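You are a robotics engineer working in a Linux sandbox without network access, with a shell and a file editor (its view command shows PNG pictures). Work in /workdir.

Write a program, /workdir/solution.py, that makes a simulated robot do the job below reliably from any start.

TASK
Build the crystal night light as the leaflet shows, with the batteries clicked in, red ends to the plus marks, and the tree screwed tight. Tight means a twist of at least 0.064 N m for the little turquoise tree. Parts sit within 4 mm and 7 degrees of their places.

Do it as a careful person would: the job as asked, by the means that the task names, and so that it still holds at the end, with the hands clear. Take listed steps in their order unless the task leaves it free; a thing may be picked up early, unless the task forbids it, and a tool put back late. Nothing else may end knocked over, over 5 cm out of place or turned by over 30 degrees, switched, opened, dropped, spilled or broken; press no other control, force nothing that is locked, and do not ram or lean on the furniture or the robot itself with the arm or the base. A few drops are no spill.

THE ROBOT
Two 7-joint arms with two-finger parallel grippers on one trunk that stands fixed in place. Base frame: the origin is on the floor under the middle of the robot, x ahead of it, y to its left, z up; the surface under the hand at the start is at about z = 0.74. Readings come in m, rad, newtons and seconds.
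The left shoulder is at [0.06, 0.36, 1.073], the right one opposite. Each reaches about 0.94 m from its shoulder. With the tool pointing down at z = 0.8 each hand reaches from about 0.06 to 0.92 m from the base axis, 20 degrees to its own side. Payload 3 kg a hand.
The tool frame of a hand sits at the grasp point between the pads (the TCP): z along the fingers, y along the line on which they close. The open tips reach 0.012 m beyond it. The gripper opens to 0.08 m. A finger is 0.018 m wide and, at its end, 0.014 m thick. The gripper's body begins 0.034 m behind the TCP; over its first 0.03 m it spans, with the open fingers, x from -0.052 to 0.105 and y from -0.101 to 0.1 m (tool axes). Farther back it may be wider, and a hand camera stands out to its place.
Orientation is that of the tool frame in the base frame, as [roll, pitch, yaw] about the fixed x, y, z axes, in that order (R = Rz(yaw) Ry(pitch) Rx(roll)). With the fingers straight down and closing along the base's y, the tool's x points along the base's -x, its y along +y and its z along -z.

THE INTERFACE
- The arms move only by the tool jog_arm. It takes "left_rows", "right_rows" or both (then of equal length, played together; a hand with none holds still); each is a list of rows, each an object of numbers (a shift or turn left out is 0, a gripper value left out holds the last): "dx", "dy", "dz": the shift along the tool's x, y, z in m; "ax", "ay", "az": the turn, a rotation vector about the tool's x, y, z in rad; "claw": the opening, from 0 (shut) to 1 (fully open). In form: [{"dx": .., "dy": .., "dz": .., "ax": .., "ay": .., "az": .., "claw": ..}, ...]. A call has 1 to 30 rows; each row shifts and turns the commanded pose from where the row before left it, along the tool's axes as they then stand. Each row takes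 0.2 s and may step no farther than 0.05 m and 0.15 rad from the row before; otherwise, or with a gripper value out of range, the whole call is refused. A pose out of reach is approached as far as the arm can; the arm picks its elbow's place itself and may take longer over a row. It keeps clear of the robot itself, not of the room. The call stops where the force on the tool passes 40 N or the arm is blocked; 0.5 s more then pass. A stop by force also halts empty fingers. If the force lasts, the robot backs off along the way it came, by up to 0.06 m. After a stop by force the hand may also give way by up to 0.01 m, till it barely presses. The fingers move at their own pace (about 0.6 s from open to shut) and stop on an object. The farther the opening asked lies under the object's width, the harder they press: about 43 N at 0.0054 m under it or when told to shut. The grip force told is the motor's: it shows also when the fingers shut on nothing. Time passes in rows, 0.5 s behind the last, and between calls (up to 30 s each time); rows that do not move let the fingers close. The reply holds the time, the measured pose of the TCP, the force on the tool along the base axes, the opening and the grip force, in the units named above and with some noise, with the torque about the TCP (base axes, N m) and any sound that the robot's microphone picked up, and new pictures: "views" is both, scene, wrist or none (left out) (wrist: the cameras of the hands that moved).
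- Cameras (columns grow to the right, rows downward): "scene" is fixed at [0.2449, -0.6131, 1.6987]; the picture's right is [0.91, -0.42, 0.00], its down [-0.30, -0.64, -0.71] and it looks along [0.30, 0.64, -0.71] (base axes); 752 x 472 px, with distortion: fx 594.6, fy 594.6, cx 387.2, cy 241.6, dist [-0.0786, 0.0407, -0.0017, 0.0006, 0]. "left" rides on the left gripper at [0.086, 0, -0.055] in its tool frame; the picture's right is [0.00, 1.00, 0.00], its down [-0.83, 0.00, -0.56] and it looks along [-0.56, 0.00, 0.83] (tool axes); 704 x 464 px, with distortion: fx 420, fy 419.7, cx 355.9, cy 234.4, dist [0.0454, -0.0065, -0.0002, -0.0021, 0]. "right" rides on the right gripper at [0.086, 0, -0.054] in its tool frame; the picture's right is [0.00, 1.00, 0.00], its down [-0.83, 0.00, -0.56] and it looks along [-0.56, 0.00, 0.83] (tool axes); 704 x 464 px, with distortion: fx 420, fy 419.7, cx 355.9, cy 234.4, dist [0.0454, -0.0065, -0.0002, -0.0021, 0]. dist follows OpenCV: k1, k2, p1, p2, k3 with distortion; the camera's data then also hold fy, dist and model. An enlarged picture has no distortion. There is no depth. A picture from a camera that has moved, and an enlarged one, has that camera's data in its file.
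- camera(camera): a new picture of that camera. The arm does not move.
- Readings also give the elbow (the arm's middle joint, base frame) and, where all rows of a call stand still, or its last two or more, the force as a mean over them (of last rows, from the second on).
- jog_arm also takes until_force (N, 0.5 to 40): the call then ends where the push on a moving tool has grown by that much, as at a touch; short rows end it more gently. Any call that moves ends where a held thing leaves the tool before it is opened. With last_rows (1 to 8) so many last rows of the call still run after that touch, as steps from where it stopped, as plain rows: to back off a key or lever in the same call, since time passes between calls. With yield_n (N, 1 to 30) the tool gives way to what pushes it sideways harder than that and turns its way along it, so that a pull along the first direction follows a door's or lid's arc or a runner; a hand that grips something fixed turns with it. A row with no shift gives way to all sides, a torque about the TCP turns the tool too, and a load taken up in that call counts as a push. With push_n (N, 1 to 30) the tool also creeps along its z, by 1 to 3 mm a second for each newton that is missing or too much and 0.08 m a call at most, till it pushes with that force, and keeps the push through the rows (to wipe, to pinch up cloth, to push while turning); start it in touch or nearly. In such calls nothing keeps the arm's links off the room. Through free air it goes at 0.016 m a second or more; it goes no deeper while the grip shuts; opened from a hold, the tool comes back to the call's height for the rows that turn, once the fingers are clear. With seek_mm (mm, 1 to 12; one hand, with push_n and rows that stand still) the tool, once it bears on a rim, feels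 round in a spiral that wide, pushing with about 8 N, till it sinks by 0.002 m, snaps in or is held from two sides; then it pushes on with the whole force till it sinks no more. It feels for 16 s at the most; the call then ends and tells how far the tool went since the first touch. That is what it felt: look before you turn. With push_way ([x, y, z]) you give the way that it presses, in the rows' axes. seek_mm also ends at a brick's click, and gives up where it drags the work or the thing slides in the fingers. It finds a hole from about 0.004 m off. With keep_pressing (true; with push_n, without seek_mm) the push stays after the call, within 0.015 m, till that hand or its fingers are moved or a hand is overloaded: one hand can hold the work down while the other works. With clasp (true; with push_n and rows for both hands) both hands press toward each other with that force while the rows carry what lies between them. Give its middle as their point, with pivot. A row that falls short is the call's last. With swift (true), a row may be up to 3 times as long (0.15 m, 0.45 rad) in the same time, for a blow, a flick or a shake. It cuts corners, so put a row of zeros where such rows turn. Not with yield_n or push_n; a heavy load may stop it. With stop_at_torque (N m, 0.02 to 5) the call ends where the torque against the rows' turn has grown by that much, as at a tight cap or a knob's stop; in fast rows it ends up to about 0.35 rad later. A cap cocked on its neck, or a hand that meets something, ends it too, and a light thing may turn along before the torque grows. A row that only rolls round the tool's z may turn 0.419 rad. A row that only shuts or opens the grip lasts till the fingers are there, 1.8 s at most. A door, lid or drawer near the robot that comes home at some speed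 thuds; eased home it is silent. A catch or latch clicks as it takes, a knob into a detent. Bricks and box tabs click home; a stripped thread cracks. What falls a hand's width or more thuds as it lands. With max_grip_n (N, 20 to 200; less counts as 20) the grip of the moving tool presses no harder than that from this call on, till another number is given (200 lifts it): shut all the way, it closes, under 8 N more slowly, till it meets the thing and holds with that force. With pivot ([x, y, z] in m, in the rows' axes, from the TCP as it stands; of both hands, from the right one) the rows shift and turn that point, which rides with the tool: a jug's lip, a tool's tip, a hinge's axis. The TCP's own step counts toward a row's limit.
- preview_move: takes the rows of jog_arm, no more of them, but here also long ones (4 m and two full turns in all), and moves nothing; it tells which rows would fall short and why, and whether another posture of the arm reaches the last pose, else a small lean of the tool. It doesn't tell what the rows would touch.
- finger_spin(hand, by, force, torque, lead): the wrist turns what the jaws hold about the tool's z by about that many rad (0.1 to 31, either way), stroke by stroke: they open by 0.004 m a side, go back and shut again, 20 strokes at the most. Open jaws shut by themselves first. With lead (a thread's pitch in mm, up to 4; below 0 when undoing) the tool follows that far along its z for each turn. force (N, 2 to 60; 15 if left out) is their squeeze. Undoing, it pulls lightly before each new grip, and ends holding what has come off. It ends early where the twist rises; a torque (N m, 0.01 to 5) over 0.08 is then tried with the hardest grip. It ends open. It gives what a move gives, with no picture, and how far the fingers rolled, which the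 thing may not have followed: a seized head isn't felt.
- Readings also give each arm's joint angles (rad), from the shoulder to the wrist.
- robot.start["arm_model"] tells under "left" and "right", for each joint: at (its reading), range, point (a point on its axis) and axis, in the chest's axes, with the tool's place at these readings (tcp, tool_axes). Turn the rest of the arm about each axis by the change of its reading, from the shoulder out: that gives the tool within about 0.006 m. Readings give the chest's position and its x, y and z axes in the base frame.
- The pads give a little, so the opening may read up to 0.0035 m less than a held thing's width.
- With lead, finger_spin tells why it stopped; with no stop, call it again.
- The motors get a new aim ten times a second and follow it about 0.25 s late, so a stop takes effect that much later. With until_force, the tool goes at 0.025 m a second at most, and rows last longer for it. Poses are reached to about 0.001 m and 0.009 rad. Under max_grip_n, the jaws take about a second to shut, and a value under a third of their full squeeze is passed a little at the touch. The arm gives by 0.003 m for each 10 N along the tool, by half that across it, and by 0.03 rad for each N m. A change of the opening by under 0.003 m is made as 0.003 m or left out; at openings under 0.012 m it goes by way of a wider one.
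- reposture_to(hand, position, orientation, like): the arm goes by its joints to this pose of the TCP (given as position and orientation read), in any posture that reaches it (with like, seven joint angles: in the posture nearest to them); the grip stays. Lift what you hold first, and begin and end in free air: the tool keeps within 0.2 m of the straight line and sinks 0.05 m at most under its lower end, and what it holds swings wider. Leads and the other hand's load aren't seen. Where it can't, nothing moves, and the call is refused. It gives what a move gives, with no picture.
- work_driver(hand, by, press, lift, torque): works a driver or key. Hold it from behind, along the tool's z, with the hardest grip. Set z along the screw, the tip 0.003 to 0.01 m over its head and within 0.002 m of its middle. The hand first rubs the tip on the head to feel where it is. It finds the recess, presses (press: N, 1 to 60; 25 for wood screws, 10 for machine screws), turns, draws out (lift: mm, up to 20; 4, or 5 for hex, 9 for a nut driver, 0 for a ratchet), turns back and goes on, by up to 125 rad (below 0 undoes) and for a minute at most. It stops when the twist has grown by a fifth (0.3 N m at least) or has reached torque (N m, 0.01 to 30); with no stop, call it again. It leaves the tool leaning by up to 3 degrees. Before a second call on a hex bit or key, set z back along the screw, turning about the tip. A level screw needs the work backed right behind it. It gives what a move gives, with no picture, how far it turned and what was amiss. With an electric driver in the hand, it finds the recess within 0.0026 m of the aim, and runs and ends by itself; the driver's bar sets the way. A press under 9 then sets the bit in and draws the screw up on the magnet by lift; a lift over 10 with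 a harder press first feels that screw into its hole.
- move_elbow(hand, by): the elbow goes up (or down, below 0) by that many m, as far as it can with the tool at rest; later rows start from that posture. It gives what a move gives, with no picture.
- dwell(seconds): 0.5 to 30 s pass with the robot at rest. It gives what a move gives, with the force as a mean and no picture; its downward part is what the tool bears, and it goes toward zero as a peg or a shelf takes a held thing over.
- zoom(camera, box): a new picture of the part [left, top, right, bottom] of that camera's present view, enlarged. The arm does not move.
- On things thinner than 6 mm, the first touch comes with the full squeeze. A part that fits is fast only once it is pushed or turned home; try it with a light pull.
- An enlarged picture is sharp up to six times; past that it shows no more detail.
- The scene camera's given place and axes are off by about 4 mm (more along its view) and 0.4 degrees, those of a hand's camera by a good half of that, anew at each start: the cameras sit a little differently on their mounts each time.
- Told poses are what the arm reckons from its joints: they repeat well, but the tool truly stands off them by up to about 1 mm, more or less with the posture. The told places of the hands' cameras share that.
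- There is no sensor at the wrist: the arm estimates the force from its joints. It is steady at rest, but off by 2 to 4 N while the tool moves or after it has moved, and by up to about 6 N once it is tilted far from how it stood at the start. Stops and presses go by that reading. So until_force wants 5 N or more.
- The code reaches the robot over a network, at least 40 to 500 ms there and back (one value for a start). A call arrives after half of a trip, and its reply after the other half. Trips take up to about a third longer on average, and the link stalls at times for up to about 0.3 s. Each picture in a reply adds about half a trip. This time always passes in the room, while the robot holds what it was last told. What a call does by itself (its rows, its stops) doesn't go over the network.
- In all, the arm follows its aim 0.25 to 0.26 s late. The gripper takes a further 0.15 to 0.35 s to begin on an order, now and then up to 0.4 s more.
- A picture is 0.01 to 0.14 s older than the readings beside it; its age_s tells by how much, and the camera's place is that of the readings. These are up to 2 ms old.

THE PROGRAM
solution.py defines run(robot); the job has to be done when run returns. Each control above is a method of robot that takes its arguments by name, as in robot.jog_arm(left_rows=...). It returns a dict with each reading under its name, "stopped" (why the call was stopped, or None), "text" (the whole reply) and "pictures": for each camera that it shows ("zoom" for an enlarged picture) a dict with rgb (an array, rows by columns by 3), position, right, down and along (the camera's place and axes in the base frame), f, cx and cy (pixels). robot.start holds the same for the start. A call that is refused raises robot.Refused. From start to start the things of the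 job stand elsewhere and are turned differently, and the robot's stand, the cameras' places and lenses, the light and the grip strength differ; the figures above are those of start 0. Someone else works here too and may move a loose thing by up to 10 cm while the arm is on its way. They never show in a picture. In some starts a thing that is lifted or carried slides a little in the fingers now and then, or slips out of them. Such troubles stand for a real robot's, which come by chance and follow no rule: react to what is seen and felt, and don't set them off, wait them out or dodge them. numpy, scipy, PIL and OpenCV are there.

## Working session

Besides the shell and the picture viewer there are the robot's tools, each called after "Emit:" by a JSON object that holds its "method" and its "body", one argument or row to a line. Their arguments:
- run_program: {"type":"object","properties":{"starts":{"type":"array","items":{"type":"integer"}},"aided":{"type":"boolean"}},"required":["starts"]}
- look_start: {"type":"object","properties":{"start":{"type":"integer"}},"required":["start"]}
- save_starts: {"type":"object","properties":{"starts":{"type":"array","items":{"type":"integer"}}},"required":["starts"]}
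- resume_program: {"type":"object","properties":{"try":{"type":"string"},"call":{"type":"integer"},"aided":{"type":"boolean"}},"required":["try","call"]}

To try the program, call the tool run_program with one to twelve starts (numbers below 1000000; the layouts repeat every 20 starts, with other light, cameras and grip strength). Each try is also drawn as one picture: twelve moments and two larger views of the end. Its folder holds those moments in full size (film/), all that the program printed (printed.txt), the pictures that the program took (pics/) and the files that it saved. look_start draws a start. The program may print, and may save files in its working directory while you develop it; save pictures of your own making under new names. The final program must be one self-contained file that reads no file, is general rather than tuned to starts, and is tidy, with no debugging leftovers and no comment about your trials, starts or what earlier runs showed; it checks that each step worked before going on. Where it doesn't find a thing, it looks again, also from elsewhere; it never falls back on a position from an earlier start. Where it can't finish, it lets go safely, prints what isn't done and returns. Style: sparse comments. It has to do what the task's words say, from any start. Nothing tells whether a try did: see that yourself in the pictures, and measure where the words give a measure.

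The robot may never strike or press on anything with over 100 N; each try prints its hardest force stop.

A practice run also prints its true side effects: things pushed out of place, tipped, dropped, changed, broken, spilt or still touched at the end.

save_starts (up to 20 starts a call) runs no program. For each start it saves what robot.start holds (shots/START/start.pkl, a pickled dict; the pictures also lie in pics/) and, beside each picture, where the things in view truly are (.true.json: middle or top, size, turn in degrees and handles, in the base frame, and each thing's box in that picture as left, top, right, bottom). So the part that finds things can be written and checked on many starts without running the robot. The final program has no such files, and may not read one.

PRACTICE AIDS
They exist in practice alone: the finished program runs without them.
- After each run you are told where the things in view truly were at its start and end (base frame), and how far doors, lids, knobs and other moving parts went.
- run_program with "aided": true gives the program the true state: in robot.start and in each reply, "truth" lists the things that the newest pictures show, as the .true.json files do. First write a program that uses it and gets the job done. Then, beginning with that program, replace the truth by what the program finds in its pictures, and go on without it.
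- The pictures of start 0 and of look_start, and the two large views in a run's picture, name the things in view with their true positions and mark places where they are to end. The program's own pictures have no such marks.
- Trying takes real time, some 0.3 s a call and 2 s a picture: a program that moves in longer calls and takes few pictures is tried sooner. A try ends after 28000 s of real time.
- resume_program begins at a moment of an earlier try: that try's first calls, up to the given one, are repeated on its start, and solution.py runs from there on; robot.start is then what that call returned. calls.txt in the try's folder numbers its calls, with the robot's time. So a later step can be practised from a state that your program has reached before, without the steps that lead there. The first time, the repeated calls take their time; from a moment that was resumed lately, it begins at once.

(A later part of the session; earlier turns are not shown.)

```bash
cd /workdir && cat src/a_geom.py src/b_vision.py src/c_parts.py
```

```text
"""Builds the crystal night light. The left arm does the work; the right one steps in where the left is cramped."""
from collections import namedtuple
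from dataclasses import dataclass, replace
from itertools import product

import cv2
import numpy as np
from scipy.ndimage import gaussian_filter1d
from scipy.optimize import least_squares
from scipy.spatial.transform import Rotation

MM = 0.001
DEG = np.pi / 180
X, Y, Z = np.eye(3)


class Trouble(Exception):
    """A step did not work."""


class Misfit(Trouble):
    """The part in the fingers has to be set down and taken anew."""


class Stuck(Trouble):
    """The arm did not get where it was sent; another posture may do better."""


# ---------------------------------------------------------------- geometry

def pose(position=(0, 0, 0), axes=None):
    T = np.eye(4)
    T[:3, 3] = position
    if axes is not None:
        T[:3, :3] = axes
    return T


def pinned(point, places, axes):
    """Poses with these axes that put the point on each of the places."""
    poses = np.tile(np.eye(4), (len(places), 1, 1))
    poses[:, :3, :3], poses[:, :3, 3] = axes, places - axes @ point
    return poses


def shift(x=0.0, y=0.0, z=0.0):
    return pose((x, y, z))


def turn(axis, angle):
    return pose(axes=Rotation.from_rotvec(np.asarray(axis) * angle).as_matrix())


def nudge(step):
    return pose(step[:3], Rotation.from_rotvec(step[3:]).as_matrix())


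def rigid(T):
    return nudge(step_of(T))


def step_of(T):
    return np.r_[T[:3, 3], Rotation.from_matrix(T[:3, :3]).as_rotvec()]


def inv(T):
    return pose(-T[:3, :3].T @ T[:3, 3], T[:3, :3].T)


def carry(T, points):
    return np.asarray(points) @ T[:3, :3].T + T[:3, 3]


def unit(v):
    return v / np.linalg.norm(v, axis=-1, keepdims=True)


def flat(position, yaw=0.0):
    return pose(position) @ turn(Z, yaw)


def spun(T, order):
    return [T @ turn(Z, 2 * np.pi * k / order) for k in range(order)]


def yaw_of(T):
    return np.arctan2(T[1, 0] - T[0, 1], T[0, 0] + T[1, 1])


def lean_of(T):
    return np.arccos(np.clip(T[2, 2], -1, 1))


def along(position, axis):
    """A pose whose z is the axis and whose y is level."""
    z = unit(np.asarray(axis, float))
    y = unit(np.cross(Z, z)) if abs(z[2]) < 0.9999 else Y
    return pose(position, np.column_stack([np.cross(y, z), y, z]))


def apart(A, B):
    return np.linalg.norm(A[:3, 3] - B[:3, 3])


def angle_between(A, B):
    return np.linalg.norm(step_of(inv(A) @ B)[3:])


def ring(radius, z, x=0.0, y=0.0, n=32):
    a = np.arange(n) * 2 * np.pi / n
    return np.column_stack([x + radius * np.cos(a), y + radius * np.sin(a), np.full(n, z)]) * MM


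def rod(radius, z0, z1, x=0.0, y=0.0, n=32):
    return np.vstack([ring(radius, z0, x, y, n), ring(radius, z1, x, y, n)])


def grid(xs, ys, zs):
    return np.stack(np.meshgrid(xs, ys, zs, indexing='ij'), -1).reshape(-1, 3) * MM


def slab(half_x, half_y, z0, z1, x=0.0, y=0.0):
    return grid((x - half_x, x + half_x), (y - half_y, y + half_y), (z0, z1))


def skin(solid, spacing):
    """Points on the faces of a cuboid."""
    low, high = solid.min(0), solid.max(0)
    points = grid(*[np.linspace(a, b, int(np.ceil((b - a) / spacing)) + 1) / MM for a, b in zip(low, high)])
    return points[(np.isclose(points, low) | np.isclose(points, high)).any(1)]


class Box:
    def __init__(self, solid, T, grow=0.0):
        self.corners = carry(T, solid)
        self.centre, self.axes = self.corners.mean(0), T[:3, :3]
        self.half = np.ptp(solid, axis=0) / 2 + grow

    def gap(self, points):
        d = np.array([np.abs(points @ axis - self.centre @ axis) - half for axis, half in zip(self.axes.T, self.half)])
        return np.sqrt((np.maximum(d, 0) ** 2).sum(0)) + np.minimum(d.max(0), 0)

    def hides(self, points, eye):
        start, way = (eye - self.centre) @ self.axes, (points - eye) @ self.axes + 1e-12
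        a, b = (-self.half - start) / way, (self.half - start) / way
        enter, leave = np.minimum(a, b).max(-1), np.maximum(a, b).min(-1)
        return (enter < leave) & (leave > 0) & (enter < 1)


# ---------------------------------------------------------------- pictures

# Colour mixes that rise where a picture passes into a shape of that colour.
TONES = {
    'light': (0.33, 0.34, 0.33), 'dark': (-0.33, -0.34, -0.33), 'white': (0, 0, 1),
    'blue': (-1, 0, 1), 'red': (1, -0.7, -0.3), 'green': (-0.8, 1, -0.2),
    'pink': (0.8, -1.6, 0.8), 'brass': (0.4, 0.6, -1), 'wood': (1, 0, -1),
    'copper': (1, -0.8, -0.2), 'gold': (1, 0, 0),
}

# Colours by each channel's share of the mean, and that mean against the table's.
COLOURS = {
    'blue': lambda r, g, b, v: (b > 1.3) & (r < 0.85) & (b > g + 0.35) & (v > 0.25),
    'red': lambda r, g, b, v: (r > 1.45) & (g < 0.8) & (v > 0.25),
    'green': lambda r, g, b, v: (g > 1.3) & (b < g - 0.45),
    'teal': lambda r, g, b, v: (r < 0.8) & (g > 1.08) & (np.abs(b - g) < 0.33),
    'pink': lambda r, g, b, v: (r > 1.08) & (g < 0.93) & (b > g + 0.02) & (v > 0.5),
    'brass': lambda r, g, b, v: (b < 0.58) & (g > 1.02) & (r > 1.25),
    'copper': lambda r, g, b, v: (r > 1.14) & (g < 0.99) & (b < g - 0.04) & (v > 0.5),
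    'walnut': lambda r, g, b, v: (r > 1.13) & (g < 1) & (b < g) & (v < 0.7),
    'wood': lambda r, g, b, v: (r > 1.2) & (g > 0.96) & (g < 1.04) & (b < 0.8) & (v > 0.6),
    'pale': lambda r, g, b, v: (r > 1.1) & (g > 1.03) & (b > 0.6) & (b < 0.85) & (v > 0.95),
    'white': lambda r, g, b, v: (np.abs(r - b) < 0.2) & (v > 1.25),
    'grey': lambda r, g, b, v: (np.abs(r - b) < 0.16) & (np.abs(g - 1) < 0.05) & (v > 0.5) & (v < 1.4),
    'black': lambda r, g, b, v: (np.abs(r - b) < 0.3) & (v < 0.55),
}

# A convex shape (or, with loop, an outline in order). Solid ones hide what lies behind them.
Shape = namedtuple('Shape', 'points tone solid loop', defaults=(False, False))
Edges = namedtuple('Edges', 'points normals targets found roughness')


def pick_pixels(image, pixels):
    h, w = image.shape[:2]
    return image[np.int32(np.clip(pixels[..., 1] + 0.5, 0, h - 1)), np.int32(np.clip(pixels[..., 0] + 0.5, 0, w - 1))]


class View:
    """A picture, free of distortion, with its camera's place and the boxes that ride in front of it."""

    def __init__(self, picture, tool, mount, blockers):
        self.tool = tool
        self.T = tool @ mount
        self.f = picture['f']
        self.centre = np.array([picture['cx'], picture['cy']]) - 0.5
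        rgb = np.asarray(picture['rgb'], np.float32)
        if picture.get('dist') is not None:
            K = np.array([[self.f, 0, self.centre[0]], [0, self.f, self.centre[1]], [0, 0, 1]])
            lens = K.copy()
            lens[1, 1] = picture.get('fy', self.f)
            maps = cv2.initUndistortRectifyMap(lens, np.asarray(picture['dist'], float), None, K,
                                               rgb.shape[1::-1], cv2.CV_32FC1)
            rgb = cv2.remap(rgb, *maps, cv2.INTER_CUBIC, borderMode=cv2.BORDER_REPLICATE)
        self.rgb = cv2.GaussianBlur(rgb, (0, 0), 0.8)
        self.blockers = blockers
        self.layers = {}
        covered = np.zeros(rgb.shape[:2], np.uint8)
        for box in blockers:
            self.paint(covered, box.corners)
        self.clear = covered == 0

    def balance(self, grey):
        """Scales the channels so that this colour becomes an even 115."""
        self.rgb *= np.float32(115 / grey)
        self.layers.clear()

    def colour(self, name, blur=0):
        """Where the picture has this colour; with blur, fading out over so many pixels around."""
        if blur:
            return np.exp(-cv2.distanceTransform(np.uint8(~self.colour(name)), cv2.DIST_L2, 3) / blur)
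        if 'shares' not in self.layers:
            mean = self.rgb.mean(2) + 1
            self.layers['shares'] = [*np.moveaxis((self.rgb + 1) / mean[..., None], 2, 0), mean / 115]
        if ('colour', name) not in self.layers:
            self.layers['colour', name] = COLOURS[name](*self.layers['shares'])
        return self.layers['colour', name]

    def tone(self, name, distance):
        if name == 'teal':
            size = 2 * int(4 * MM * self.f / distance) + 1
            round_brush = cv2.getStructuringElement(cv2.MORPH_ELLIPSE, (size, size))
            crown = cv2.morphologyEx(np.uint8(self.colour(name)), cv2.MORPH_CLOSE, round_brush)
            return cv2.blur(np.float32(crown) * 15 * size, (size // 2 | 1,) * 2)
        if name not in self.layers:
            self.layers[name] = self.rgb @ np.float32(TONES[name])
        return self.layers[name]

    def depth(self, points):
        return (points - self.T[:3, 3]) @ self.T[:3, 2]

    def project(self, points):
        c = (points - self.T[:3, 3]) @ self.T[:3, :3]
        return self.f * c[..., :2] / np.maximum(c[..., 2:], 0.01) + self.centre

    def on_plane(self, pixels, z):
        d = (pixels - self.centre) / self.f
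        rays = np.column_stack([d, np.ones(len(d))]) @ self.T[:3, :3].T
        return self.T[:3, 3] + rays * (z - self.T[2, 3]) / np.minimum(rays[:, 2:], -0.02)

    def paint(self, mask, points):
        hull = cv2.convexHull(np.int32(self.project(points) + 0.5))
        cv2.fillConvexPoly(mask, hull, 1)
        cv2.polylines(mask, [hull], True, 1, 4)

    def frames(self, pixels):
        return ((pixels > 4) & (pixels < np.array(self.rgb.shape[1::-1]) - 5)).all(-1)

    def sees(self, points, others=()):
        seen = self.frames(self.project(points))
        for box in (*self.blockers, *others):
            seen[seen] = ~box.hides(points[seen], self.T[:3, 3])
        return seen


def outline(view, shape, T):
    """Points along a shape's outline in a view, in the part's frame, and their normals in the picture."""
    pixels = view.project(carry(T, shape.points))
    a = np.arange(len(pixels)) if shape.loop else cv2.convexHull(np.float32(pixels), returnPoints=False).ravel()
    b = np.roll(a, -1)
    sides = pixels[b] - pixels[a]
    lengths = np.linalg.norm(sides, axis=1) + 1e-9
    ends = np.cumsum(lengths)
    n = int(np.clip(ends[-1] / 4, 12, 240))
    s = (np.arange(n) + 0.5) * ends[-1] / n
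    k = np.searchsorted(ends, s)
    t = (1 - (ends[k] - s) / lengths[k])[:, None]
    sense = np.sign(np.sum(pixels[a, 0] * sides[:, 1] - pixels[a, 1] * sides[:, 0])) or 1
    return shape.points[a[k]] * (1 - t) + shape.points[b[k]] * t, sense * sides[k, ::-1] * (1, -1) / lengths[k, None]


def visible_outline(view, model, T, others):
    """The model's outline where nothing hides it: points, normals and tones."""
    ranks = [(not s.solid, np.linalg.norm(carry(T, s.points.mean(0)) - view.T[:3, 3])) for s in model]
    covered = np.zeros(view.rgb.shape[:2], np.uint8)
    pieces = [(np.zeros((0, 3)), np.zeros((0, 2)), np.zeros(0, str))]
    for i in sorted(range(len(model)), key=ranks.__getitem__):
        shape = model[i]
        corners = carry(T, shape.points)
        if view.depth(corners).min() < 0.02:
            continue
        if shape.tone:
            points, normals = outline(view, shape, T)
            free = pick_pixels(covered, view.project(carry(T, points))) == 0
            pieces.append((points[free], normals[free], np.full(free.sum(), shape.tone)))
        if shape.solid:
            view.paint(covered, corners)
    points, normals, tones = map(np.concatenate, zip(*pieces))
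    seen = view.sees(carry(T, points), others)
    return points[seen], normals[seen], tones[seen]


def find_edges(view, model, T, reach, others):
    """Looks, across the model's visible outline, for the colour steps that belong there."""
    points, normals, tones = visible_outline(view, model, T, others)
    pixels = view.project(carry(T, points))
    targets, found = np.sum(pixels * normals, 1), np.zeros(len(points), bool)
    roughness = np.where(tones == 'teal', 3, 1)
    for tone in set(tones):
        own = tones == tone
        distance = np.median(view.depth(carry(T, points[own])))
        span = int(np.clip((reach + (roughness[own][0] - 1) * MM) * view.f / distance, 2, 60))
        offsets = np.arange(-span - 4, span + 5, dtype=np.float32)
        lines = np.float32(pixels[own, None] + offsets[:, None] * normals[own, None])
        profile = cv2.remap(view.tone(tone, distance), lines[..., 0], lines[..., 1], cv2.INTER_LINEAR,
                            borderMode=cv2.BORDER_REPLICATE)
        fall = -gaussian_filter1d(profile, 1.0, order=1)
        k = np.argmax(fall[:, 4:-4] * (1 - 0.5 * (offsets[4:-4] / span) ** 2), 1) + 4
        before, peak, after = (fall[np.arange(len(k)), k + d] for d in (-1, 0, 1))
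        fine = np.clip(0.5 * (after - before) / np.maximum(2 * peak - before - after, 1e-6), -1, 1)
        found[own] = (peak > max(2.0, 0.2 * np.percentile(peak, 75))) & (np.abs(fine) < 1)
        targets[own] += offsets[k] + fine
    return Edges(points, normals, targets, found, roughness)


def misfit(view, edges, T):
    """How far each found edge lies from the model's, in m across the view."""
    world = carry(T, edges.points)
    pixels = np.sum(view.project(world) * edges.normals, 1) - edges.targets
    return pixels * view.depth(world) / view.f / edges.roughness


def agreement(views, model, T, tolerance, others=(), trust=0, wanted=0):
    """The share of the visible outline, or of so many wanted points, that is found; trust, if none is visible."""
    good = []
    for view in views:
        edges = find_edges(view, model, T, 2 * tolerance, others)
        good.append(edges.found & (np.abs(misfit(view, edges, T)) < tolerance))
    good = np.concatenate(good)
    return (good.sum() + 5 * trust) / (max(len(good), wanted) + 5)


def settle(errors, amount, reach):
    """A robust step toward small errors. The amounts are in units of how far each is likely to be off."""
    e = errors(amount)
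    if len(e) < 6:
        return amount
    unity = np.eye(len(amount))
    J = np.column_stack([(errors(amount + d) - e) / 1e-3 for d in unity * 1e-3])
    change = np.zeros(len(amount))
    for scale in reach * np.array([1, 0.6, 0.4, 0.3, 0.25, 0.25, 0.25]):
        weights = (1 + ((e + J @ change) / scale) ** 2) ** -2 / scale ** 2 * min(25 / len(e), 1)
        change = -np.linalg.solve((J.T * weights) @ J + unity, (J.T * weights) @ e + amount)
    return amount + change


def fit(views, model, T, frame, play, reaches, others=()):
    """Moves the model onto its edges. play: how far it is likely off, along and about the frame's axes."""
    def placed(a):
        return frame @ nudge(a * play) @ inv(frame) @ T

    def errors(a):
        return np.concatenate([misfit(view, edges, placed(a))[edges.found] for view, edges in sets])

    amount = np.zeros(6)
    for reach in reaches:
        sets = [(view, find_edges(view, model, placed(amount), reach * MM, others)) for view in views]
        amount = settle(errors, amount, reach * MM)
    return rigid(placed(amount))


def leeway(level, height, tilt, yaw):
    return np.array([level * MM, level * MM, height * MM, tilt * DEG, tilt * DEG, yaw * DEG])


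# ---------------------------------------------------------------- the kit (sizes in mm)

# A place for the fingers: the middle, the lines they may close on, the width there, how far below
# the middle the tips reach, and the cost of choosing it.
Hold = namedtuple('Hold', 'middle lines width reach cost')


@dataclass(eq=False)
class Kind:
    name: str
    shapes: list                    # its outlines in pictures
    solids: list                    # cuboids to keep clear of
    spots: list                     # (colour, points) that tell it apart; the search starts from the first
    pitch: float                    # spacing of that search
    count: int = 1
    rests: tuple = (np.eye(4),)     # how it can lie on a level top
    heights: tuple = (0,)           # how high over the table that top can be
    yaws: tuple = (0, 90)           # the turns that look different
    steepest: float = 50            # how far it may lean after a fall
    twins: tuple = (0,)             # turns about its own z that look nearly alike
    marks: tuple = ()               # spots that tell those turns apart
    flips: tuple = ()               # end-for-end turns that look nearly alike when it lies
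    holds: tuple = ()
    squeeze: float = 40
    is_round: bool = False

    def __post_init__(self):
        corners = np.vstack(self.solids)
        self.middle = (corners.min(0) + corners.max(0)) / 2
        self.skin = np.vstack([skin(solid, 10 * MM) for solid in self.solids])

    def lookalikes(self, T):
        turns = [turn(Z, twin * DEG) for twin in self.twins] if lean_of(T) < 0.9 else [pose(), *self.flips]
        return [T @ turned for turned in turns]


BAYS = (0, -30, 30)
PINS = ((39, 18), (39, -18), (-39, -18))
SOCKETS = tuple(product((-33, 33), repeat=2))
PLINTH, BOARD_SEAT, BATTERY_SEAT, COVER_TOP, BOSS_TOP, SOCKET_DEPTH = 18, 41.6, 30.9, 49, 61.4, 8
ALL_ROUND = unit(ring(1, 0, n=24)[:12])


def rim(half_x, half_y, z, n=4):
    """Points round a rectangle, beginning at a corner."""
    t = np.linspace(-1, 1, n + 1)
    points = grid(t * half_x, t * half_y, [z])
    return points[(np.abs(grid(t, t, [0])) > 0.99 * MM).any(1)]


def plus_mark(x, y, z):
    arm = np.array([(5.5, 1.25), (1.25, 1.25), (1.25, 5.5)])
    xy = np.vstack([arm @ np.linalg.matrix_power([[0, 1], [-1, 0]], k) for k in range(4)])
    return np.column_stack([xy + (x, y), np.full(12, z)]) * MM


def make_base():
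    shapes = [Shape(slab(65.3, 65.3, 0.7, 16.7), 'wood'),
              Shape(np.vstack([slab(48.2, 48.2, 16.7, 19.5), slab(45.5, 45.5, 19.5, 21.7)]), 'blue')]
    solids = [slab(66, 66, 0, PLINTH), slab(48.5, 48.5, 0, 21.6), slab(4, 4, 0, BOARD_SEAT, -39, 18)]
    for y in BAYS:
        shapes += [Shape(plus_mark(37.4, y + 0.9, 21.7), 'red', loop=True),
                   Shape(slab(4.25, 1, 21.7, 21.7, -37.2, y), 'light')]
        for side in (-1, 1):
            shapes += [Shape(slab(1.45, 5.9, 21.7, 34.7, side * 27.6, y), None, True),
                       Shape(slab(1.45, 5.9, 34.7, 34.8, side * 27.6, y), 'light', True)]
            solids += [slab(3, 10.5, 0, 31, side * 17, y), slab(1.5, 6, 0, 34.7, side * 27.6, y)]
    for x, y in PINS:
        shapes += [Shape(rod(3.95, 21.7, BOARD_SEAT, x, y, 16), 'brass', True),
                   Shape(rod(2, BOARD_SEAT, 48, x, y, 8), None, True)]
        solids += [slab(4, 4, 0, BOARD_SEAT, x, y), slab(2, 2, 0, 48, x, y)]
    shapes.append(Shape(rod(4, 21.7, BOARD_SEAT, -39, 18, 12), None, True))
    spots = [('walnut', rim(59, 59, PLINTH)), ('black', rim(44, 44, 21.7, 2)), ('red', grid([37.4], BAYS, [21.7]))]
    marks = [('red', np.vstack([ring(1.5, 21.7, 37.4, y + 0.9, 4) for y in BAYS]))]
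    return Kind('base', shapes, solids, spots, 6, twins=(0, 90, 180, 270), marks=marks)


def make_battery():
    shapes = [Shape(rod(7.16, -25.2, 12.5), 'blue', True), Shape(rod(7.16, 12.5, 23.5), 'red', True),
              Shape(rod(2.7, 23.5, 25.2, n=8), None, True)]
    spots = [('blue', grid([0], [0, -4, 4], (-6, -22, -14, 6))), ('red', grid([0], [0, -4, 4], (17, 21)))]
    holds = [Hold((0, 0, z), [Y], 14.3, reach, abs(z) / 8 + (6 - reach) / 2)
             for z in (0, -3, 3, -12, 12, -19, 19) for reach in (6, 4, 1.8)]
    holds += [Hold((0, 0, z), [carry(turn(Z, roll * DEG), Y) for roll in (-10, 10)], 14.3, reach, 4 + abs(z) / 8 - reach / 2)
              for z in (0, -3, 3) for reach in (3, 1.8)]
    holds += [Hold((0, y, 0), [Z], 50.4, reach, 1.5 + abs(y) / 5 + (6 - reach) / 3) for y in (0, -5, 5) for reach in (6, 3)]
    return Kind('battery', shapes, [slab(7, 7, -25.2, 25.2)], spots, 3.5, 3, (along((0, 0, 7.16 * MM), X),),
                (0, 6, 12, 18, 24, 30), (0, 360), 180, holds=holds, squeeze=60, is_round=True)


def make_board():
    shapes = [Shape(slab(44.8, 39.7, 0, 1.9), 'green'), Shape(slab(12.7, 8.5, 1.9, 11.8), 'dark', True)]
    shapes += [Shape(ring(5.2, 1.9, x, y), 'gold') for x, y in PINS]
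    shapes += [Shape(slab(3.45, 3.45, 1.9, 3.2, x, y), 'gold', True) for x, y in SOCKETS]
    spots = [('green', np.vstack([rim(41.5, 36.5, 2, 2), grid((-20, 20), (-36, 36), [2]), grid([-39], [18], [2])])),
             ('black', slab(7, 4, 12, 12)), ('brass', np.vstack([ring(3.8, 2, x, y, 2) for x, y in PINS]))]
    holds = [Hold((0, 0, 7), [Y], 17, 3.8, 0), Hold((0, 0, 7), [X], 25.4, 3.8, 0.2)]
    marks = [('brass', ring(4.1, 1.9, 39, -18, 10)), ('green', ring(3.5, 1.9, -39, 18, 10))]
    return Kind('board', shapes, [slab(45, 40, 0, 1.8), slab(12.7, 8.5, 0, 11.8)], spots, 5,
                heights=(0, 16, 35), yaws=(0, 180), twins=(0, 180), marks=marks, holds=holds)


def make_cover():
    shapes = [Shape(slab(53.9, 53.9, 37.1, COVER_TOP), 'white'), Shape(rod(11.9, COVER_TOP, BOSS_TOP), 'brass', True),
              Shape(rod(3, BOSS_TOP, 70.5, n=8), None, True)]
    shapes += [Shape(ring(8.5, COVER_TOP, x, y), 'dark') for x, y in SOCKETS]
    spots = [('brass', ring(7.5, BOSS_TOP, n=6)), ('white', rim(49, 49, COVER_TOP))]
    solids = [slab(54, 54, 0, COVER_TOP - 0.2), slab(10, 10, 0, BOSS_TOP - 0.2), slab(2.5, 2.5, 0, 70.5)]
    return Kind('cover', shapes, solids, spots, 4, heights=(0, PLINTH),
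                holds=[Hold((0, 0, 55.5), ALL_ROUND, 23.8, 5.3, 0)], squeeze=70)


def make_crystal():
    shapes = [Shape(np.vstack([rod(8, 0.3, 27, n=6), ring(0.5, 37.2, n=6)]), 'pink', True)]
    spots = [('pink', np.vstack([grid([0], [0], (17, 33)), rod(5, 3, 25, n=4)]))]
    lines = unit(ring(1, 0, n=12)[:6])
    holds = [Hold((0, 0, 19.5), lines[1::2], 13.9, 7, 0), Hold((0, 0, 19.5), lines[::2], 16, 6, 1.5),
             Hold((0, 0, 23), lines[1::2], 13.9, 4, 3), Hold((0, 0, 5), [X], 16, 6, 4), Hold((0, 0, 27), [X], 16, 6, 5)]
    holds += [Hold((x, 0, 18.7), [Z], 37.4, 6, 4 + abs(x) / 4) for x in (0, -4, 4)]
    lying = shift(z=6.93 * MM) @ turn(X, np.pi / 2)
    return Kind('crystal', shapes, [slab(7.5, 7, 0, 37.5)], spots, 3, 4, (np.eye(4), lying), (0, 17, 63), (0, 360),
                130, (0, 20, 40), flips=(shift(z=31 * MM) @ turn(Y, np.pi),), holds=holds)


def make_tree():
    crown = np.vstack([ring(24.5 * np.cos(a), 56.3 + 12 * np.sin(a), n=20) for a in np.linspace(-1.4, 1.4, 7)])
    shapes = [Shape(rod(12.7, 0.4, 11.6), 'brass', True), Shape(crown, 'teal', True),
              Shape(rod(3.5, 12, 46, n=8), None, True)]
    spots = [('teal', np.vstack([ring(0, 56, n=1), ring(17, 56, n=8)])), ('brass', ring(9, 6, n=8))]
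    solids = [slab(11.5, 11.5, 0, 12), slab(4, 4, 0, 50), slab(22, 22, 45, 68)]
    lying = shift(z=12.3 * MM) @ turn(Y, 75.3 * DEG)
    upended = shift(z=68.3 * MM) @ turn(Y, np.pi)
    holds = [Hold((0, 0, 56.3), ALL_ROUND, 50, 14, 0), Hold((0, 0, 6), ALL_ROUND, 25.4, 12, 0),
             Hold((-8, 0, 56.3), [Z], 25, 3, 6)]
    return Kind('tree', shapes, solids, spots, 4, 1, (np.eye(4), lying, upended), (0, 17, 67, 82), (0, 360),
                180, holds=holds, squeeze=28, is_round=True)


def make_case():
    shapes = [Shape(rod(11.6, 150.5, 163.5), 'brass', True)]
    for a in (-56.6, 56.6):
        for z in (0, 141.2):
            shapes += [Shape(slab(55, 1.6, z, z + 3.3, 0, a), 'copper', True),
                       Shape(slab(1.6, 55, z, z + 3.3, a, 0), 'copper', True)]
        shapes += [Shape(slab(1.65, 1.65, 0, 144.5, a, b), 'copper', True) for b in (-56.7, 56.7)]
    spots = [('brass', ring(6, 163.5, n=6)), ('copper', np.vstack([rim(56.6, 56.6, 143), rim(56.6, 56.6, 72, 1)]))]
    return Kind('case', shapes, [slab(58.3, 58.3, 0, 144.5), slab(11, 11, 0, 164)], spots, 2.5, heights=(0, PLINTH),
                steepest=100, holds=[Hold((0, 0, 157), ALL_ROUND, 23.2, 10, 0)], squeeze=70)


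def make_wood(name, half_x, half_y, height, ribs, yaws):
    spots = [('wood', rim(half_x - 4, half_y - 4, height)), ('grey', rim(half_x + 13, half_y + 13, 0, 2))]
    return Kind(name, [Shape(slab(half_x, half_y, 0, height), 'wood')], [slab(half_x, half_y, 0, height + ribs)],
                spots, 6, yaws=yaws)


def make_stand():
    shelves = [slab(26, 97, 14, 23, x) for x in (-78, 0, 78)]
    spots = [('pale', np.vstack([rim(21, 92, 23, 2) + (x * MM, 0, 0) for x in (-78, 0, 78)]))]
    return Kind('stand', [Shape(s, 'brass') for s in shelves], [slab(105, 97, 0, 23), slab(4, 97, 0, 64, 147)],
                spots, 7, yaws=(0, 1))


def make_leaflet():
    """A folded card. Its frame leans back with the front, from the middle of the lower edge."""
    leaning = turn(Y, 20 * DEG)
    margin = np.vstack([grid([0], (200, 130, 60, -60, -130, -200), [9]), grid([0], (-202, 202), (50, 100))])
    beside = np.vstack([grid([-10], np.linspace(-200, 200, 6), [0]), grid([-3], (-222, 222), [0])])
    return Kind('leaflet', [Shape(grid([0], (-210, 210), (2, 282)), 'light')], [grid((0, 100), (-211, 211), (-5, 284))],
                [('white', margin), ('grey', carry(inv(leaning), beside))], 12, 2, (leaning,), yaws=(-24, 25))


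BASE, BATTERY, BOARD, COVER = make_base(), make_battery(), make_board(), make_cover()
CRYSTAL, TREE, CASE = make_crystal(), make_tree(), make_case()
LEAFLET, STAND = make_leaflet(), make_stand()
BLOCK, REST = make_wood('block', 42, 42, 17, 0, (0, 90)), make_wood('rest', 55, 20, 12, 4, (0, 180))
SET_COVER = replace(COVER, heights=(PLINTH,))
LAMP = Kind('lamp', [], [slab(54, 54, 0, PLINTH + COVER_TOP), slab(41, 41, 0, 97)], [], 0)
```

```bash
cd /workdir && cat src/d_arm.py src/e_scene.py
```

```text
# ---------------------------------------------------------------- the arms

DOWN = turn(Y, np.pi)
CAMERA = pose((0.086, 0, -0.055)) @ turn(Y, -34.2 * DEG) @ turn(Z, np.pi / 2)
TIP = 12.3 * MM
TWIST = 0.09
PARKED = {'left': (0, -0.45, 0, 1.7, 0, 1.3, 0), 'right': (-0.36, -0.45, 0, 2.4, 0, 1.19, -0.36)}


def finger_solids(width):
    inner = width / 2 / MM
    return [grid(xs, (side * (inner + a), side * (inner + b)), zs) for side in (-1, 1)
            for xs, a, b, zs in (((-9, 9), 0, 14, (-8, TIP / MM)), ((-10, 10), 9, 21, (-17, -8)),
                                 ((-11, 11), 11, 27, (-36, -17)))]


def make_hand():
    """The shut hand as points, the room that each wants, and the side to which each moves on opening."""
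    pieces = [(skin(solid, 6 * MM), 0.3, np.sign(solid[0, 1] + solid[-1, 1])) for solid in finger_solids(0)]
    pieces += [(grid(range(-9, 10, 3), side * np.linspace(0, 14, 7), [TIP / MM]), 0.3, side) for side in (-1, 1)]
    pieces += [(skin(grid((-21, 21), (-99, 99), (-37, -37)), 9 * MM), 3.5, 0),
               (skin(grid((-23, 23), (-102, 102), (-150, -50)), 25 * MM), 4, 0),
               (skin(grid((-52, -30), (-17, 17), (-83, -46)), 12 * MM), 3, 0),
               (carry(CAMERA, skin(grid((-17, 17), (-12, 12), (-25, 1)), 12 * MM)), 4, 0),
               (grid([0], [0], range(-245, -130, 27)), 56, 0)]
    table = np.vstack([np.column_stack([p, np.full(len(p), room * MM), np.full(len(p), side)]) for p, room, side in pieces])
    return table[:, :3], table[:, 3], table[:, 4]


HAND, HAND_ROOM, HAND_SIDE = make_hand()


def hand_points(tools, widths):
    local = HAND + np.reshape(widths, (-1, 1, 1)) / 2 * HAND_SIDE[:, None] * Y
    return local @ tools[:, :3, :3].swapaxes(1, 2) + tools[:, None, :3, 3]


def backed(tools, distance):
    """Tool poses drawn back, half way between straight up and along the fingers."""
    tools = np.array(tools)
    tools[..., :3, 3] += distance * unit(Z - tools[..., :3, 2])
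    return tools


class Chain:
    """Kinematics of one arm, for many postures at once."""

    def __init__(self, start, hand):
        model = start['arm_model'][hand]
        chest = pose(start['chest position'], np.transpose(start['chest axes']))
        self.rest = np.array(model['at'])
        self.low, self.high = np.transpose(model['range'])
        self.points = carry(chest, model['point'])
        self.axes = unit(np.array(model['axis']) @ chest[:3, :3].T)
        self.tool = chest @ pose(model['tcp'], Rotation.from_matrix(np.transpose(model['tool_axes'])).as_matrix())
        shoulder, upper, elbow, wrist = self.points[[0, 2, 3, 4]]
        self.sense = -np.sign(self.axes[0, 2])
        hinge, back, side = self.axes[3:6] * [[1], [self.sense], [1]]
        balls = [(3, (shoulder + upper) / 2, 75), (3, upper, 70), (3, elbow + 0.055 * hinge, 75),
                 (3, elbow - 0.055 * hinge, 75), (4, wrist + 0.37 * back, 75), (4, wrist + 0.3 * back, 72),
                 (5, wrist + 0.22 * back, 68), (5, wrist + 0.15 * back - 0.065 * side, 55),
                 (5, wrist + 0.07 * back - 0.085 * side, 52), (5, wrist - 0.075 * side, 66), (5, wrist, 66),
                 (7, carry(self.tool, -0.235 * Z), 56), (7, carry(self.tool, -0.15 * Z), 56)]
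        self.ball_links, self.ball_points, radii = map(np.array, zip(*balls))
        self.ball_radii = radii * MM
        self.column = Box(grid((-98, 98), (-85, 85), (-400, 90)), pose(shoulder))

    def links(self, q):
        frames = [np.tile(np.eye(4), (len(q), 1, 1))]
        for point, axis, angle in zip(self.points, self.axes, (q - self.rest).T):
            joint = frames[0].copy()
            joint[:, :3, :3] = Rotation.from_rotvec(angle[:, None] * axis).as_matrix()
            joint[:, :3, 3] = point - joint[:, :3, :3] @ point
            frames.append(frames[-1] @ joint)
        return np.stack(frames, 1)

    def tools(self, q):
        return self.links(q)[:, 7] @ self.tool

    def balls(self, q):
        links = self.links(q)[:, self.ball_links]
        return np.einsum('nkij,kj->nki', links[..., :3, :3], self.ball_points) + links[..., :3, 3]

    def own_room(self, q):
        """The spare room between forearm and wrist and the arm's own shoulder."""
        balls = self.balls(q)[:, 6:] - self.points[0]
        axis = self.links(q)[:, 1, None, :3, :3] @ self.axes[1]
        cheek = axis * np.clip((balls * axis).sum(-1, keepdims=True), -0.075, 0.075)
        gaps = np.minimum(np.linalg.norm(balls - cheek, axis=-1), np.linalg.norm(balls[..., :2], axis=-1) - 0.04
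                          + np.maximum(balls[..., 2], 0))
        return (gaps - self.ball_radii[6:]).min(1) - 0.068

    def solve(self, targets, q, as_jogged=False):
        """Postures near q that reach the targets, and which of them do. A jog does not shun the joints' ends."""
        for _ in range(25):
            links = self.links(q)
            tools = links[:, 7] @ self.tool
            twist = Rotation.from_matrix(targets[:, :3, :3] @ tools[:, :3, :3].swapaxes(1, 2)).as_rotvec()
            error = np.hstack([targets[:, :3, 3] - tools[:, :3, 3], 0.25 * twist])
            axes = np.einsum('nkij,kj->nki', links[:, :7, :3, :3], self.axes)
            points = np.einsum('nkij,kj->nki', links[:, :7, :3, :3], self.points) + links[:, :7, :3, 3]
            J = np.concatenate([np.cross(axes, tools[:, None, :3, 3] - points), 0.25 * axes], 2)
            ease = 1 if as_jogged else np.clip(np.minimum(q - self.low, self.high - q) / 0.5, 0.15, 1)[..., None] ** 2
            step = (ease * J @ np.linalg.solve(J.swapaxes(1, 2) @ (ease * J) + 1e-4 * np.eye(6), error[..., None]))[..., 0]
            step /= np.maximum(np.abs(step).max(1, keepdims=True) / (0.12 if as_jogged else 0.4), 1)
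            q = np.clip(q + step, self.low + 0.06, self.high - 0.06)
        return q, np.linalg.norm(error, axis=1) < 0.5 * MM

    def seeds(self, targets):
        """For each target, postures to start from: the elbow up or swung aside, the wrist either way round."""
        offset = targets[:, :3, 3] - self.points[0]
        bearing = self.sense * np.arctan2(offset[:, 1], offset[:, 0])
        yaw = self.sense * np.arctan2(-targets[:, 0, 1], targets[:, 1, 1])
        q = np.tile([(0, 0.3, 0, 2.0, 0, 1.0, 0), (0.9, 0.5, -0.7, 2.2, 0.4, 1.0, 0), (-0.7, 0.4, 0.6, 2.2, -0.3, 1.0, 0),
                     (1.4, 0.8, -1.3, 2.2, 0.9, 1.0, -0.4), (0.6, 0.3, -0.4, 2.8, 1.3, 0.2, -1.2),
                     (0.6, 0.3, -0.4, 2.8, 2.3, 0.2, -2.1), (-0.6, 0.3, 0.4, 2.8, -1.3, 0.2, 1.2),
                     (-0.6, 0.3, 0.4, 2.8, -2.3, 0.2, 2.1)], (len(targets), 1, 1))
        q[..., 0] -= bearing[:, None]
        q[..., 6] = (q[..., 6] + (yaw - bearing)[:, None] + 0.8 + np.pi) % (2 * np.pi) - np.pi - 0.8
        return np.clip(q, self.low + 0.1, self.high - 0.1)

    def strain(self, q):
        room = np.minimum(q - self.low, self.high - q) - (0, 0, 0, 0, 0, 0.25, 0)
        lift = self.balls(q)[:, 2:4, 2].mean(1) - self.points[0, 2]
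        return 2 * np.exp(-room / 0.15).sum(1) + 2 * np.exp(-(q[:, 3] - 0.45) / 0.2) + 3 * (0.33 - lift)


class Arm:
    """One arm, its gripper and its camera."""

    def __init__(self, robot, hand):
        self.robot, self.hand = robot, hand
        self.chain = Chain(robot.start, hand)
        self.parked = np.array(PARKED[hand], float)
        self.mount, self.calibrated = CAMERA, False
        self.grey = np.full(3, 115.0)
        self.snapped = False
        self.note(robot.start)

    def note(self, reply):
        hand = self.hand
        self.T = pose(reply[f'{hand}_position'], Rotation.from_euler('xyz', reply[f'{hand}_orientation']).as_matrix())
        self.q = np.array(reply[f'{hand}_joint angles'])
        self.width = reply[f'{hand}_width']
        self.pressing = reply[f'{hand}_ft_force'][2] > 12
        self.stopped = reply.get('stopped')
        self.snapped |= 'snap' in str(reply.get('heard'))
        return reply

    def parked_boxes(self):
        chain, q = self.chain, self.parked[None]
        balls = [Box(slab(r, r, -r, r), pose(ball)) for ball, r in zip(chain.balls(q)[0], chain.ball_radii / MM)]
        return [chain.column, Box(grid((-55, 105), (-105, 105), (-150, 15)), chain.tools(q)[0]), *balls]

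    def jog(self, rows, **options):
        return self.note(self.robot.jog_arm(**{f'{self.hand}_rows': rows}, **options))

    def glide(self, goal, stride=15 * MM, **options):
        """A straight move in rows of about this stride. Tells whether it went all the way."""
        if self.pressing:
            self.push(5)  # A move that starts under load would jolt.
        step = step_of(inv(self.T) @ goal)
        n = int(np.clip(np.ceil(max(np.linalg.norm(step[:3]) / stride, np.linalg.norm(step[3:]) / 0.1)), 1, 30))
        stations = [nudge(step * k / n) for k in range(n + 1)]
        self.jog([dict(zip(('dx', 'dy', 'dz', 'ax', 'ay', 'az'), step_of(inv(a) @ b).tolist()))
                  for a, b in zip(stations, stations[1:])], **options)
        return not self.stopped

    def reach(self, goal, tolerance=1.2 * MM, **options):
        for _ in range(3):
            if apart(self.T, goal) < tolerance and angle_between(self.T, goal) < 7 * tolerance:
                return
            if not self.glide(goal, **options):
                raise Stuck(f'the hand was stopped: {self.stopped}')
        if apart(self.T, goal) > 2 * MM + tolerance:
            raise Stuck('the arm fell short')

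    def lower(self, goal):
        """Goes on till it touches. An early touch may be the noise of the force reading, so it feels again."""
        for _ in range(3):
            if self.glide(goal, 1.2 * MM, until_force=6) or apart(self.T, goal) < 7 * MM:
                return

    def push(self, force, **options):
        """Presses straight down."""
        self.jog([{}] * 12, push_n=force, push_way=(-self.T[2, :3]).tolist(), **options)

    def spin(self, angle):
        """Screws what the fingers hold in or out. Tells how far they rolled."""
        reply = self.robot.finger_spin(hand=self.hand, by=float(angle), force=20.0, torque=TWIST, lead=float(np.sign(angle)))
        return self.note(reply)['fingers rolled']

    def swing(self, q):
        """Goes to a posture by the joints, in legs: short ones where the wrist is straight or the arm refuses."""
        start, done = self.q, 0
        straight = min(start[5], q[5]) < 0.15 and max(start[5], q[5]) > -0.15
        leg = 1 / np.ceil(np.abs(q - start).max() / (0.2 if straight else 1) + 0.01)
        while done < 0.999:
            stop = start + min(done + leg, 1) * (q - start)
            T = self.chain.tools(stop[None])[0]
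            try:
                self.note(self.robot.reposture_to(hand=self.hand, position=T[:3, 3].tolist(), like=stop.tolist(),
                                                  orientation=Rotation.from_matrix(T[:3, :3]).as_euler('xyz').tolist()))
            except self.robot.Refused as refusal:
                if leg * np.abs(q - start).max() < 0.2:
                    raise Stuck(f'the arm refused a move: {refusal}') from refusal
                leg /= 2
                continue
            if self.stopped:
                raise Stuck(f'the arm was stopped: {self.stopped}')
            done += leg

    def open(self, width):
        self.jog([{'claw': float(np.clip(width / 0.08, 0, 1))}, {}])

    def shut(self, squeeze):
        self.jog([{'claw': 0.0}, {}, {}], max_grip_n=squeeze)

    def look(self, blockers=()):
        picture = self.jog([{}], views='wrist')['pictures'][self.hand]
        fingers = [Box(solid, self.T, 2 * MM) for solid in finger_solids(self.width)]
        view = View(picture, self.T, self.mount, [*fingers, *blockers])
        view.balance(self.grey)
        return view


# ---------------------------------------------------------------- finding things

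@dataclass(eq=False)
class Thing:
    kind: Kind
    T: np.ndarray
    merit: float = 1.0

    @property
    def middle(self):
        return carry(self.T, self.kind.middle)

    def boxes(self, grow=0.0):
        return [Box(solid, self.T, grow) for solid in self.kind.solids]


def screens(things):
    """What can hide one thing from a camera: the others, unless they are clear."""
    return [box for thing in things if thing.kind not in (CASE, REST, STAND) for box in thing.boxes()]


def likeness(views, spots, poses, others=(), trust=0, blur=0):
    """For each pose, the share of the spots in sight that have their colour."""
    poses = np.array(poses)
    hits, seen = np.zeros((2, len(poses)))
    for colour, places in spots:
        points = np.einsum('nij,kj->nki', poses[:, :3, :3], places) + poses[:, None, :3, 3]
        for view in views:
            pixels = view.project(points)
            shown = view.frames(pixels) & pick_pixels(view.clear, pixels)
            for box in others:
                shown &= ~box.hides(points, view.T[:3, 3])
            seen += shown.sum(1)
            hits += (shown * pick_pixels(view.colour(colour, blur), pixels)).sum(1)
    unseen = 0.15 * max(sum(len(places) for _, places in spots), 1)
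    return (hits + trust * unseen) / (seen + unseen)


def sightings(views, kind, z, allowed, height, others):
    """Where the kind's first spot can be, if it is at the level z and the thing lies on a top this high."""
    places = []
    for view in views:
        points = view.on_plane(np.argwhere(view.colour(kind.spots[0][0]) & view.clear)[:, ::-1], z)
        points = points[allowed(kind, points, height)]
        places.append(points[view.sees(points, others)])
    cells, counts = np.unique(np.round(np.vstack(places)[:, :2] / (kind.pitch * MM)), axis=0, return_counts=True)
    cells = cells[counts >= 0.3 * np.percentile(np.r_[counts, 1], 90)]
    return np.column_stack([cells * kind.pitch * MM, np.full(len(cells), z)])


def guesses(views, kind, rest, table, allowed, others):
    """Poses to try for a thing that lies on a level top, and which of them rest on another thing."""
    spot = kind.spots[0][1][0]
    offsets = carry(rest, np.vstack([points for _, points in kind.spots])) - carry(rest, spot)
    step = np.clip(kind.pitch * MM / np.linalg.norm(offsets[:, :2], axis=1).max() / DEG, 2.5, 20)
    poses, raised = [], []
    for height in np.array(kind.heights) * MM:
        lift = height - kind.heights[0] * MM
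        places = sightings(views, kind, table + height + carry(rest, spot)[2], allowed, lift, others)
        for yaw in np.arange(*kind.yaws, step):
            poses.append(pinned(spot, places, (turn(Z, yaw * DEG) @ rest)[:3, :3]))
            raised.append(np.full(len(places), lift > 0))
    return np.concatenate(poses), np.concatenate(raised)


def wild_guesses(views, kind, table, allowed, others):
    """Poses that are tilted in any way: random ones that have crept up on the kind's colours."""
    chance, (colour, spots) = np.random.default_rng(0), kind.spots[0]
    size = np.linalg.norm(kind.skin - spots[0], axis=1).max()
    places = np.vstack([sightings(views, kind, table + z, allowed, max(z - size, 0), others)
                        for z in np.arange(4 * MM, size + 70 * MM, 2 * kind.pitch * MM)])
    if not len(places):
        return np.zeros((0, 4, 4))
    odds = likeness(views, [(colour, spots[:1])], pinned(spots[0], places, np.eye(3)), blur=2) ** 8 + 1e-9
    turns = Rotation.from_euler('ZYZ', chance.random((20000, 3)) * (360, kind.steepest, 360), degrees=True).as_matrix()
    poses = pinned(spots[0], chance.choice(places, len(turns), p=odds / odds.sum()), turns)
    poses = poses[np.argsort(-likeness(views, kind.spots, poses, blur=8))[:300:2]]
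    for blur in np.geomspace(10, 1, 14):
        steps = chance.normal(size=(30 * len(poses), 6)) * chance.random((30 * len(poses), 1)) * blur * MM
        steps[::30] = 0
        turns = Rotation.from_rotvec(steps[:, 3:] * 2 / size).as_matrix()
        trials = np.repeat(poses, 30, 0) @ pinned(kind.middle, kind.middle + steps[:, :3], turns)
        best = likeness(views, kind.spots, trials, blur=blur).reshape(-1, 30).argmax(1)
        poses = trials[30 * np.arange(len(poses)) + best]
    return poses


def merit(views, kind, T, others, trust=0):
    return likeness(views, kind.spots, [T], others, trust)[0] * agreement(views, kind.shapes, T, 1.5 * MM, others, trust)


def refine(views, kind, T, raised, others, finest=(2, 1.5)):
    reach, raised = max(kind.pitch, 4), raised and (kind is not TREE or 0.1 < lean_of(T) < 3)
    play = leeway(reach, 5, 6, 8) if raised else leeway(reach, 0, 0, 8)
    T = fit(views, kind.shapes, T, pose(carry(T, kind.middle)), play, (reach, reach / 2, *finest), others)
    return along(T[:3, 3], T[:3, 2]) if kind.is_round else T


def best_twin(views, kind, T, raised, others, finest=(2, 1.5)):
    """The pose refined, and turned the way round that the views bear out."""
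    poses = [refine(views, kind, twin, raised, others, finest) for twin in kind.lookalikes(T)]
    if len(poses) == 1:
        return poses[0]
    shares = [agreement(views, kind.shapes, T, finest[-1] * MM, others) for T in poses]
    shares[0] += 0.1 * bool(kind.marks)
    if kind.marks: log('twins', kind.name, np.array(shares), likeness(views, kind.marks, poses, others))
    return poses[np.argmax(shares + likeness(views, kind.marks, poses, others))]


def wrong_way_round(view, thing, others=()):
    shares = likeness([view], thing.kind.marks, thing.kind.lookalikes(thing.T), others)
    if thing.kind.marks: log('marks', thing.kind.name, shares)
    return shares.max() > shares[0] + 0.25


def locate(views, kind, table, allowed, others):
    """Whatever looks like this kind and lies level."""
    found = []
    size = np.ptp(kind.skin, axis=0).min()
    for rest in kind.rests:
        poses, raised = guesses(views, kind, rest, table, allowed, others)
        scores = likeness(views, kind.spots, poses) - 0.04 * raised
        middles = poses[:, :3, :3] @ kind.middle + poses[:, :3, 3]
        for _ in range(2 * kind.count + 1):
            if scores.max(initial=0) < 0.4:
                break
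            best = np.argmax(scores)
            scores[np.linalg.norm(middles - middles[best], axis=1) < max(size, 25 * MM)] = 0
            T = best_twin(views, kind, poses[best], raised[best], others)
            found.append(Thing(kind, T, merit(views, kind, T, others) - 0.04 * raised[best]))
    return found


def locate_fallen(views, kind, table, allowed, others):
    """Whatever looks like this kind and leans in any way."""
    poses = wild_guesses(views, kind, table, allowed, others)
    poses = poses[(likeness(views, kind.spots, poses) > 0.4) & (poses[:, 2, 2] > np.cos(kind.steepest * DEG))]
    shares = [merit(views, kind, T, others) for T in poses]
    found = []
    for T in poses[np.argsort(shares)[::-1][:12]]:
        T = refine(views, kind, refine(views, kind, T, True, others, (4, 2)), True, others)
        T = best_twin(views, kind, T, True, others)
        found.append(Thing(kind, T, merit(views, kind, T, others) - 0.1))
    return found


def find_border(views, table, lines):
    """Of these parallel lines on the table's level, the first along which the colour changes."""
    lines = lines + table * Z
    steps = []
    for view in views:
        pixels = view.project(lines)
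        colours = np.where((view.frames(pixels) & pick_pixels(view.clear, pixels))[..., None],
                           pick_pixels(view.rgb, pixels), np.nan)
        steps.append(np.abs(colours[4:] - colours[:-4]).max(-1))
    rows = [row[np.isfinite(row)] for row in np.hstack(steps)]
    strength = np.array([np.percentile(row, 33) if len(row) > 12 else 0 for row in rows])
    if strength.max() < 6:
        return None
    first = np.argmax(strength > max(5, 0.4 * strength.max()))
    return lines[2 + first + np.argmax(strength[first:first + 5]), 0]


class Scene:
    """The table and what is on it."""

    def __init__(self):
        self.table = 0.74
        self.front, self.left = 0.2, 0.5
        self.fixed = []
        self.loose = []
        self.carrier = None
        self.fitted = []

    @property
    def things(self):
        return self.fixed + self.loose + ([self.carrier] if self.carrier else []) + self.fitted

    def of(self, kind):
        return [thing for thing in self.loose if thing.kind is kind]

    def lamp(self):
        """The room that the cover and the crystals will take up."""
        base = next(thing for thing in [self.carrier] + self.fitted if thing.kind is BASE)
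        return Thing(LAMP, base.T)

    def screens(self, without=None):
        return screens([thing for thing in self.things if thing is not without])

    def obstacles(self, without=None):
        wall = Box(grid((-500, 1500), (10, 300), (0, 2000)), shift(y=self.left))
        return [wall] + [box for thing in self.things if thing is not without for box in thing.boxes()]

    def clearance(self, points, room, boxes):
        """For each set of points, the least spare room from the table and the boxes."""
        spare = (points[..., 2] - self.table - room).min(-1)
        by_axis = np.ascontiguousarray(points.swapaxes(1, 2))
        low, high = by_axis.min(2), by_axis.max(2)
        for box in boxes:
            gaps = np.maximum(box.corners.min(0) - high, low - box.corners.max(0)).max(1)
            near = np.flatnonzero(gaps - np.max(room) < np.minimum(spare, 0.03))
            spare[near] = np.minimum(spare[near], (box.gap(points[near]) - room).min(-1))
        return spare

    def allowed(self, kind, points, height=0):
        """Whether these points are over the kind's part of the table, with something to rest on at that height."""
        x, y = points[:, 0] - self.front, self.left - points[:, 1]
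        inside = (x > -0.01) & (x < 0.6) & (y > -0.01) & (y < (1.1 if kind in (LEAFLET, STAND) else 0.82))
        if height:
            below = points * (1, 1, 0) + (self.table + height) * Z
            tops = [box for thing in self.things for box in thing.boxes()
                    if thing.kind not in (LEAFLET, CASE) and box.corners[:, 2].max() > self.table + height - 7 * MM]
            inside &= np.any([box.gap(below) < 15 * MM for box in tops], 0)
        return inside

    def propped(self, thing):
        """Whether the thing may rest on another one."""
        if all(abs(lean_of(thing.T) - lean_of(rest)) > 3 * DEG for rest in thing.kind.rests):
            return True
        points = carry(thing.T, thing.kind.skin)
        return any(box.gap(points * (1, 1, 0) + (self.table + MM) * Z).min() < MM
                   for other in self.things if other is not thing and other.kind not in (LEAFLET, BATTERY, CRYSTAL, TREE)
                   and other.kind is not thing.kind for box in other.boxes())

    def find_borders(self, views):
        front = find_border(views, self.table, grid(range(520, 100, -1), range(-100, 450, 10), [0]).reshape(420, -1, 3))
        left = find_border(views, self.table,
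                           grid(range(300, 800, 10), range(400, 800), [0]).reshape(50, -1, 3).swapaxes(0, 1))
        if front is None or left is None:
            raise Trouble("the table's edges are not seen")
        self.front, self.left = front[0], left[1]

    def sift(self, candidates, count, least):
        """The best of these that take no other thing's place."""
        found = []
        for thing in sorted(candidates, key=lambda thing: -thing.merit):
            core = thing.middle + 0.6 * (carry(thing.T, thing.kind.skin) - thing.middle)
            rivals = [box for other in self.things + found if other.kind is thing.kind for box in other.boxes()]
            if thing.merit > least and self.allowed(thing.kind, thing.middle[None])[0] and \
                    all(box.gap(core).min() >= 0 for box in rivals):
                found.append(thing)
        return found[:count]

    def search(self, views, kind, count, least=0.25):
        """Up to so many things of this kind."""
        clues = (views, kind, self.table, self.allowed, self.screens())
        found = self.sift(locate(*clues), count, least) if count else []
        if kind.holds and sum(thing.merit > 0.5 for thing in found) < count:
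            found = self.sift(found + locate_fallen(*clues), count, least)
            log('fallen', kind.name, *[f'{t.merit:.2f} {np.round(t.middle / MM)} L{lean_of(t.T) / DEG:.0f}' for t in found])
        return found

    def move_carrier(self, T):
        change = T @ inv(self.carrier.T)
        for thing in [self.carrier] + self.fitted:
            thing.T = rigid(change @ thing.T)

    def gone(self, views, thing):
        """Whether the views show that the thing is no longer in its place."""
        others = self.screens(thing)
        T = refine(views, thing.kind, thing.T, False, others)
        DBG.setdefault('gone', []).append(f'{thing.kind.name[:3]} {merit(views, thing.kind, T, others, trust=1):.2f}/{apart(T, thing.T) / MM:.0f}')
        return apart(T, thing.T) > 6 * MM or merit(views, thing.kind, T, others, trust=1) < 0.22

    def missing(self, kind, load):
        return kind.count - sum(thing.kind.name == kind.name for thing in self.things + [load] if thing)

    def update(self, views, load=None):
        """Finds the loose things anew. What is not seen again stays an obstacle, without merit."""
        earlier, self.loose = self.loose, []
        for kind, least in ((LEAFLET, 0.3), (STAND, 0.45)):
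            self.fixed += self.search(views, kind, self.missing(kind, load), least)
        if self.carrier:
            kind, others = self.carrier.kind, self.screens(self.carrier)
            T = refine(views, kind, self.carrier.T, False, others)
            if merit(views, kind, T, others, trust=1) < 0.35:
                rivals = locate(views, kind, self.table, self.allowed, screens(self.fixed))
                T = max(rivals + [Thing(kind, T, merit(views, kind, T, others))], key=lambda thing: thing.merit).T
            self.move_carrier(T)
        else:
            self.carrier = next(iter(self.search(views, BASE, 1, 0.2)), None)
        self.fitted = [thing for thing in self.fitted if thing.kind is not CRYSTAL or not self.gone(views, thing)]
        for kind in (BLOCK, REST, COVER, CASE, BOARD, TREE, BATTERY, CRYSTAL):
            missing = self.missing(kind, load)
            found = self.search(views, kind, missing)
            lost = [Thing(kind, thing.T, 0) for thing in earlier if thing.kind is kind
                    and all(apart(thing.T, other.T) > 12 * MM for other in found)]
            self.loose += (found + lost)[:missing]
```

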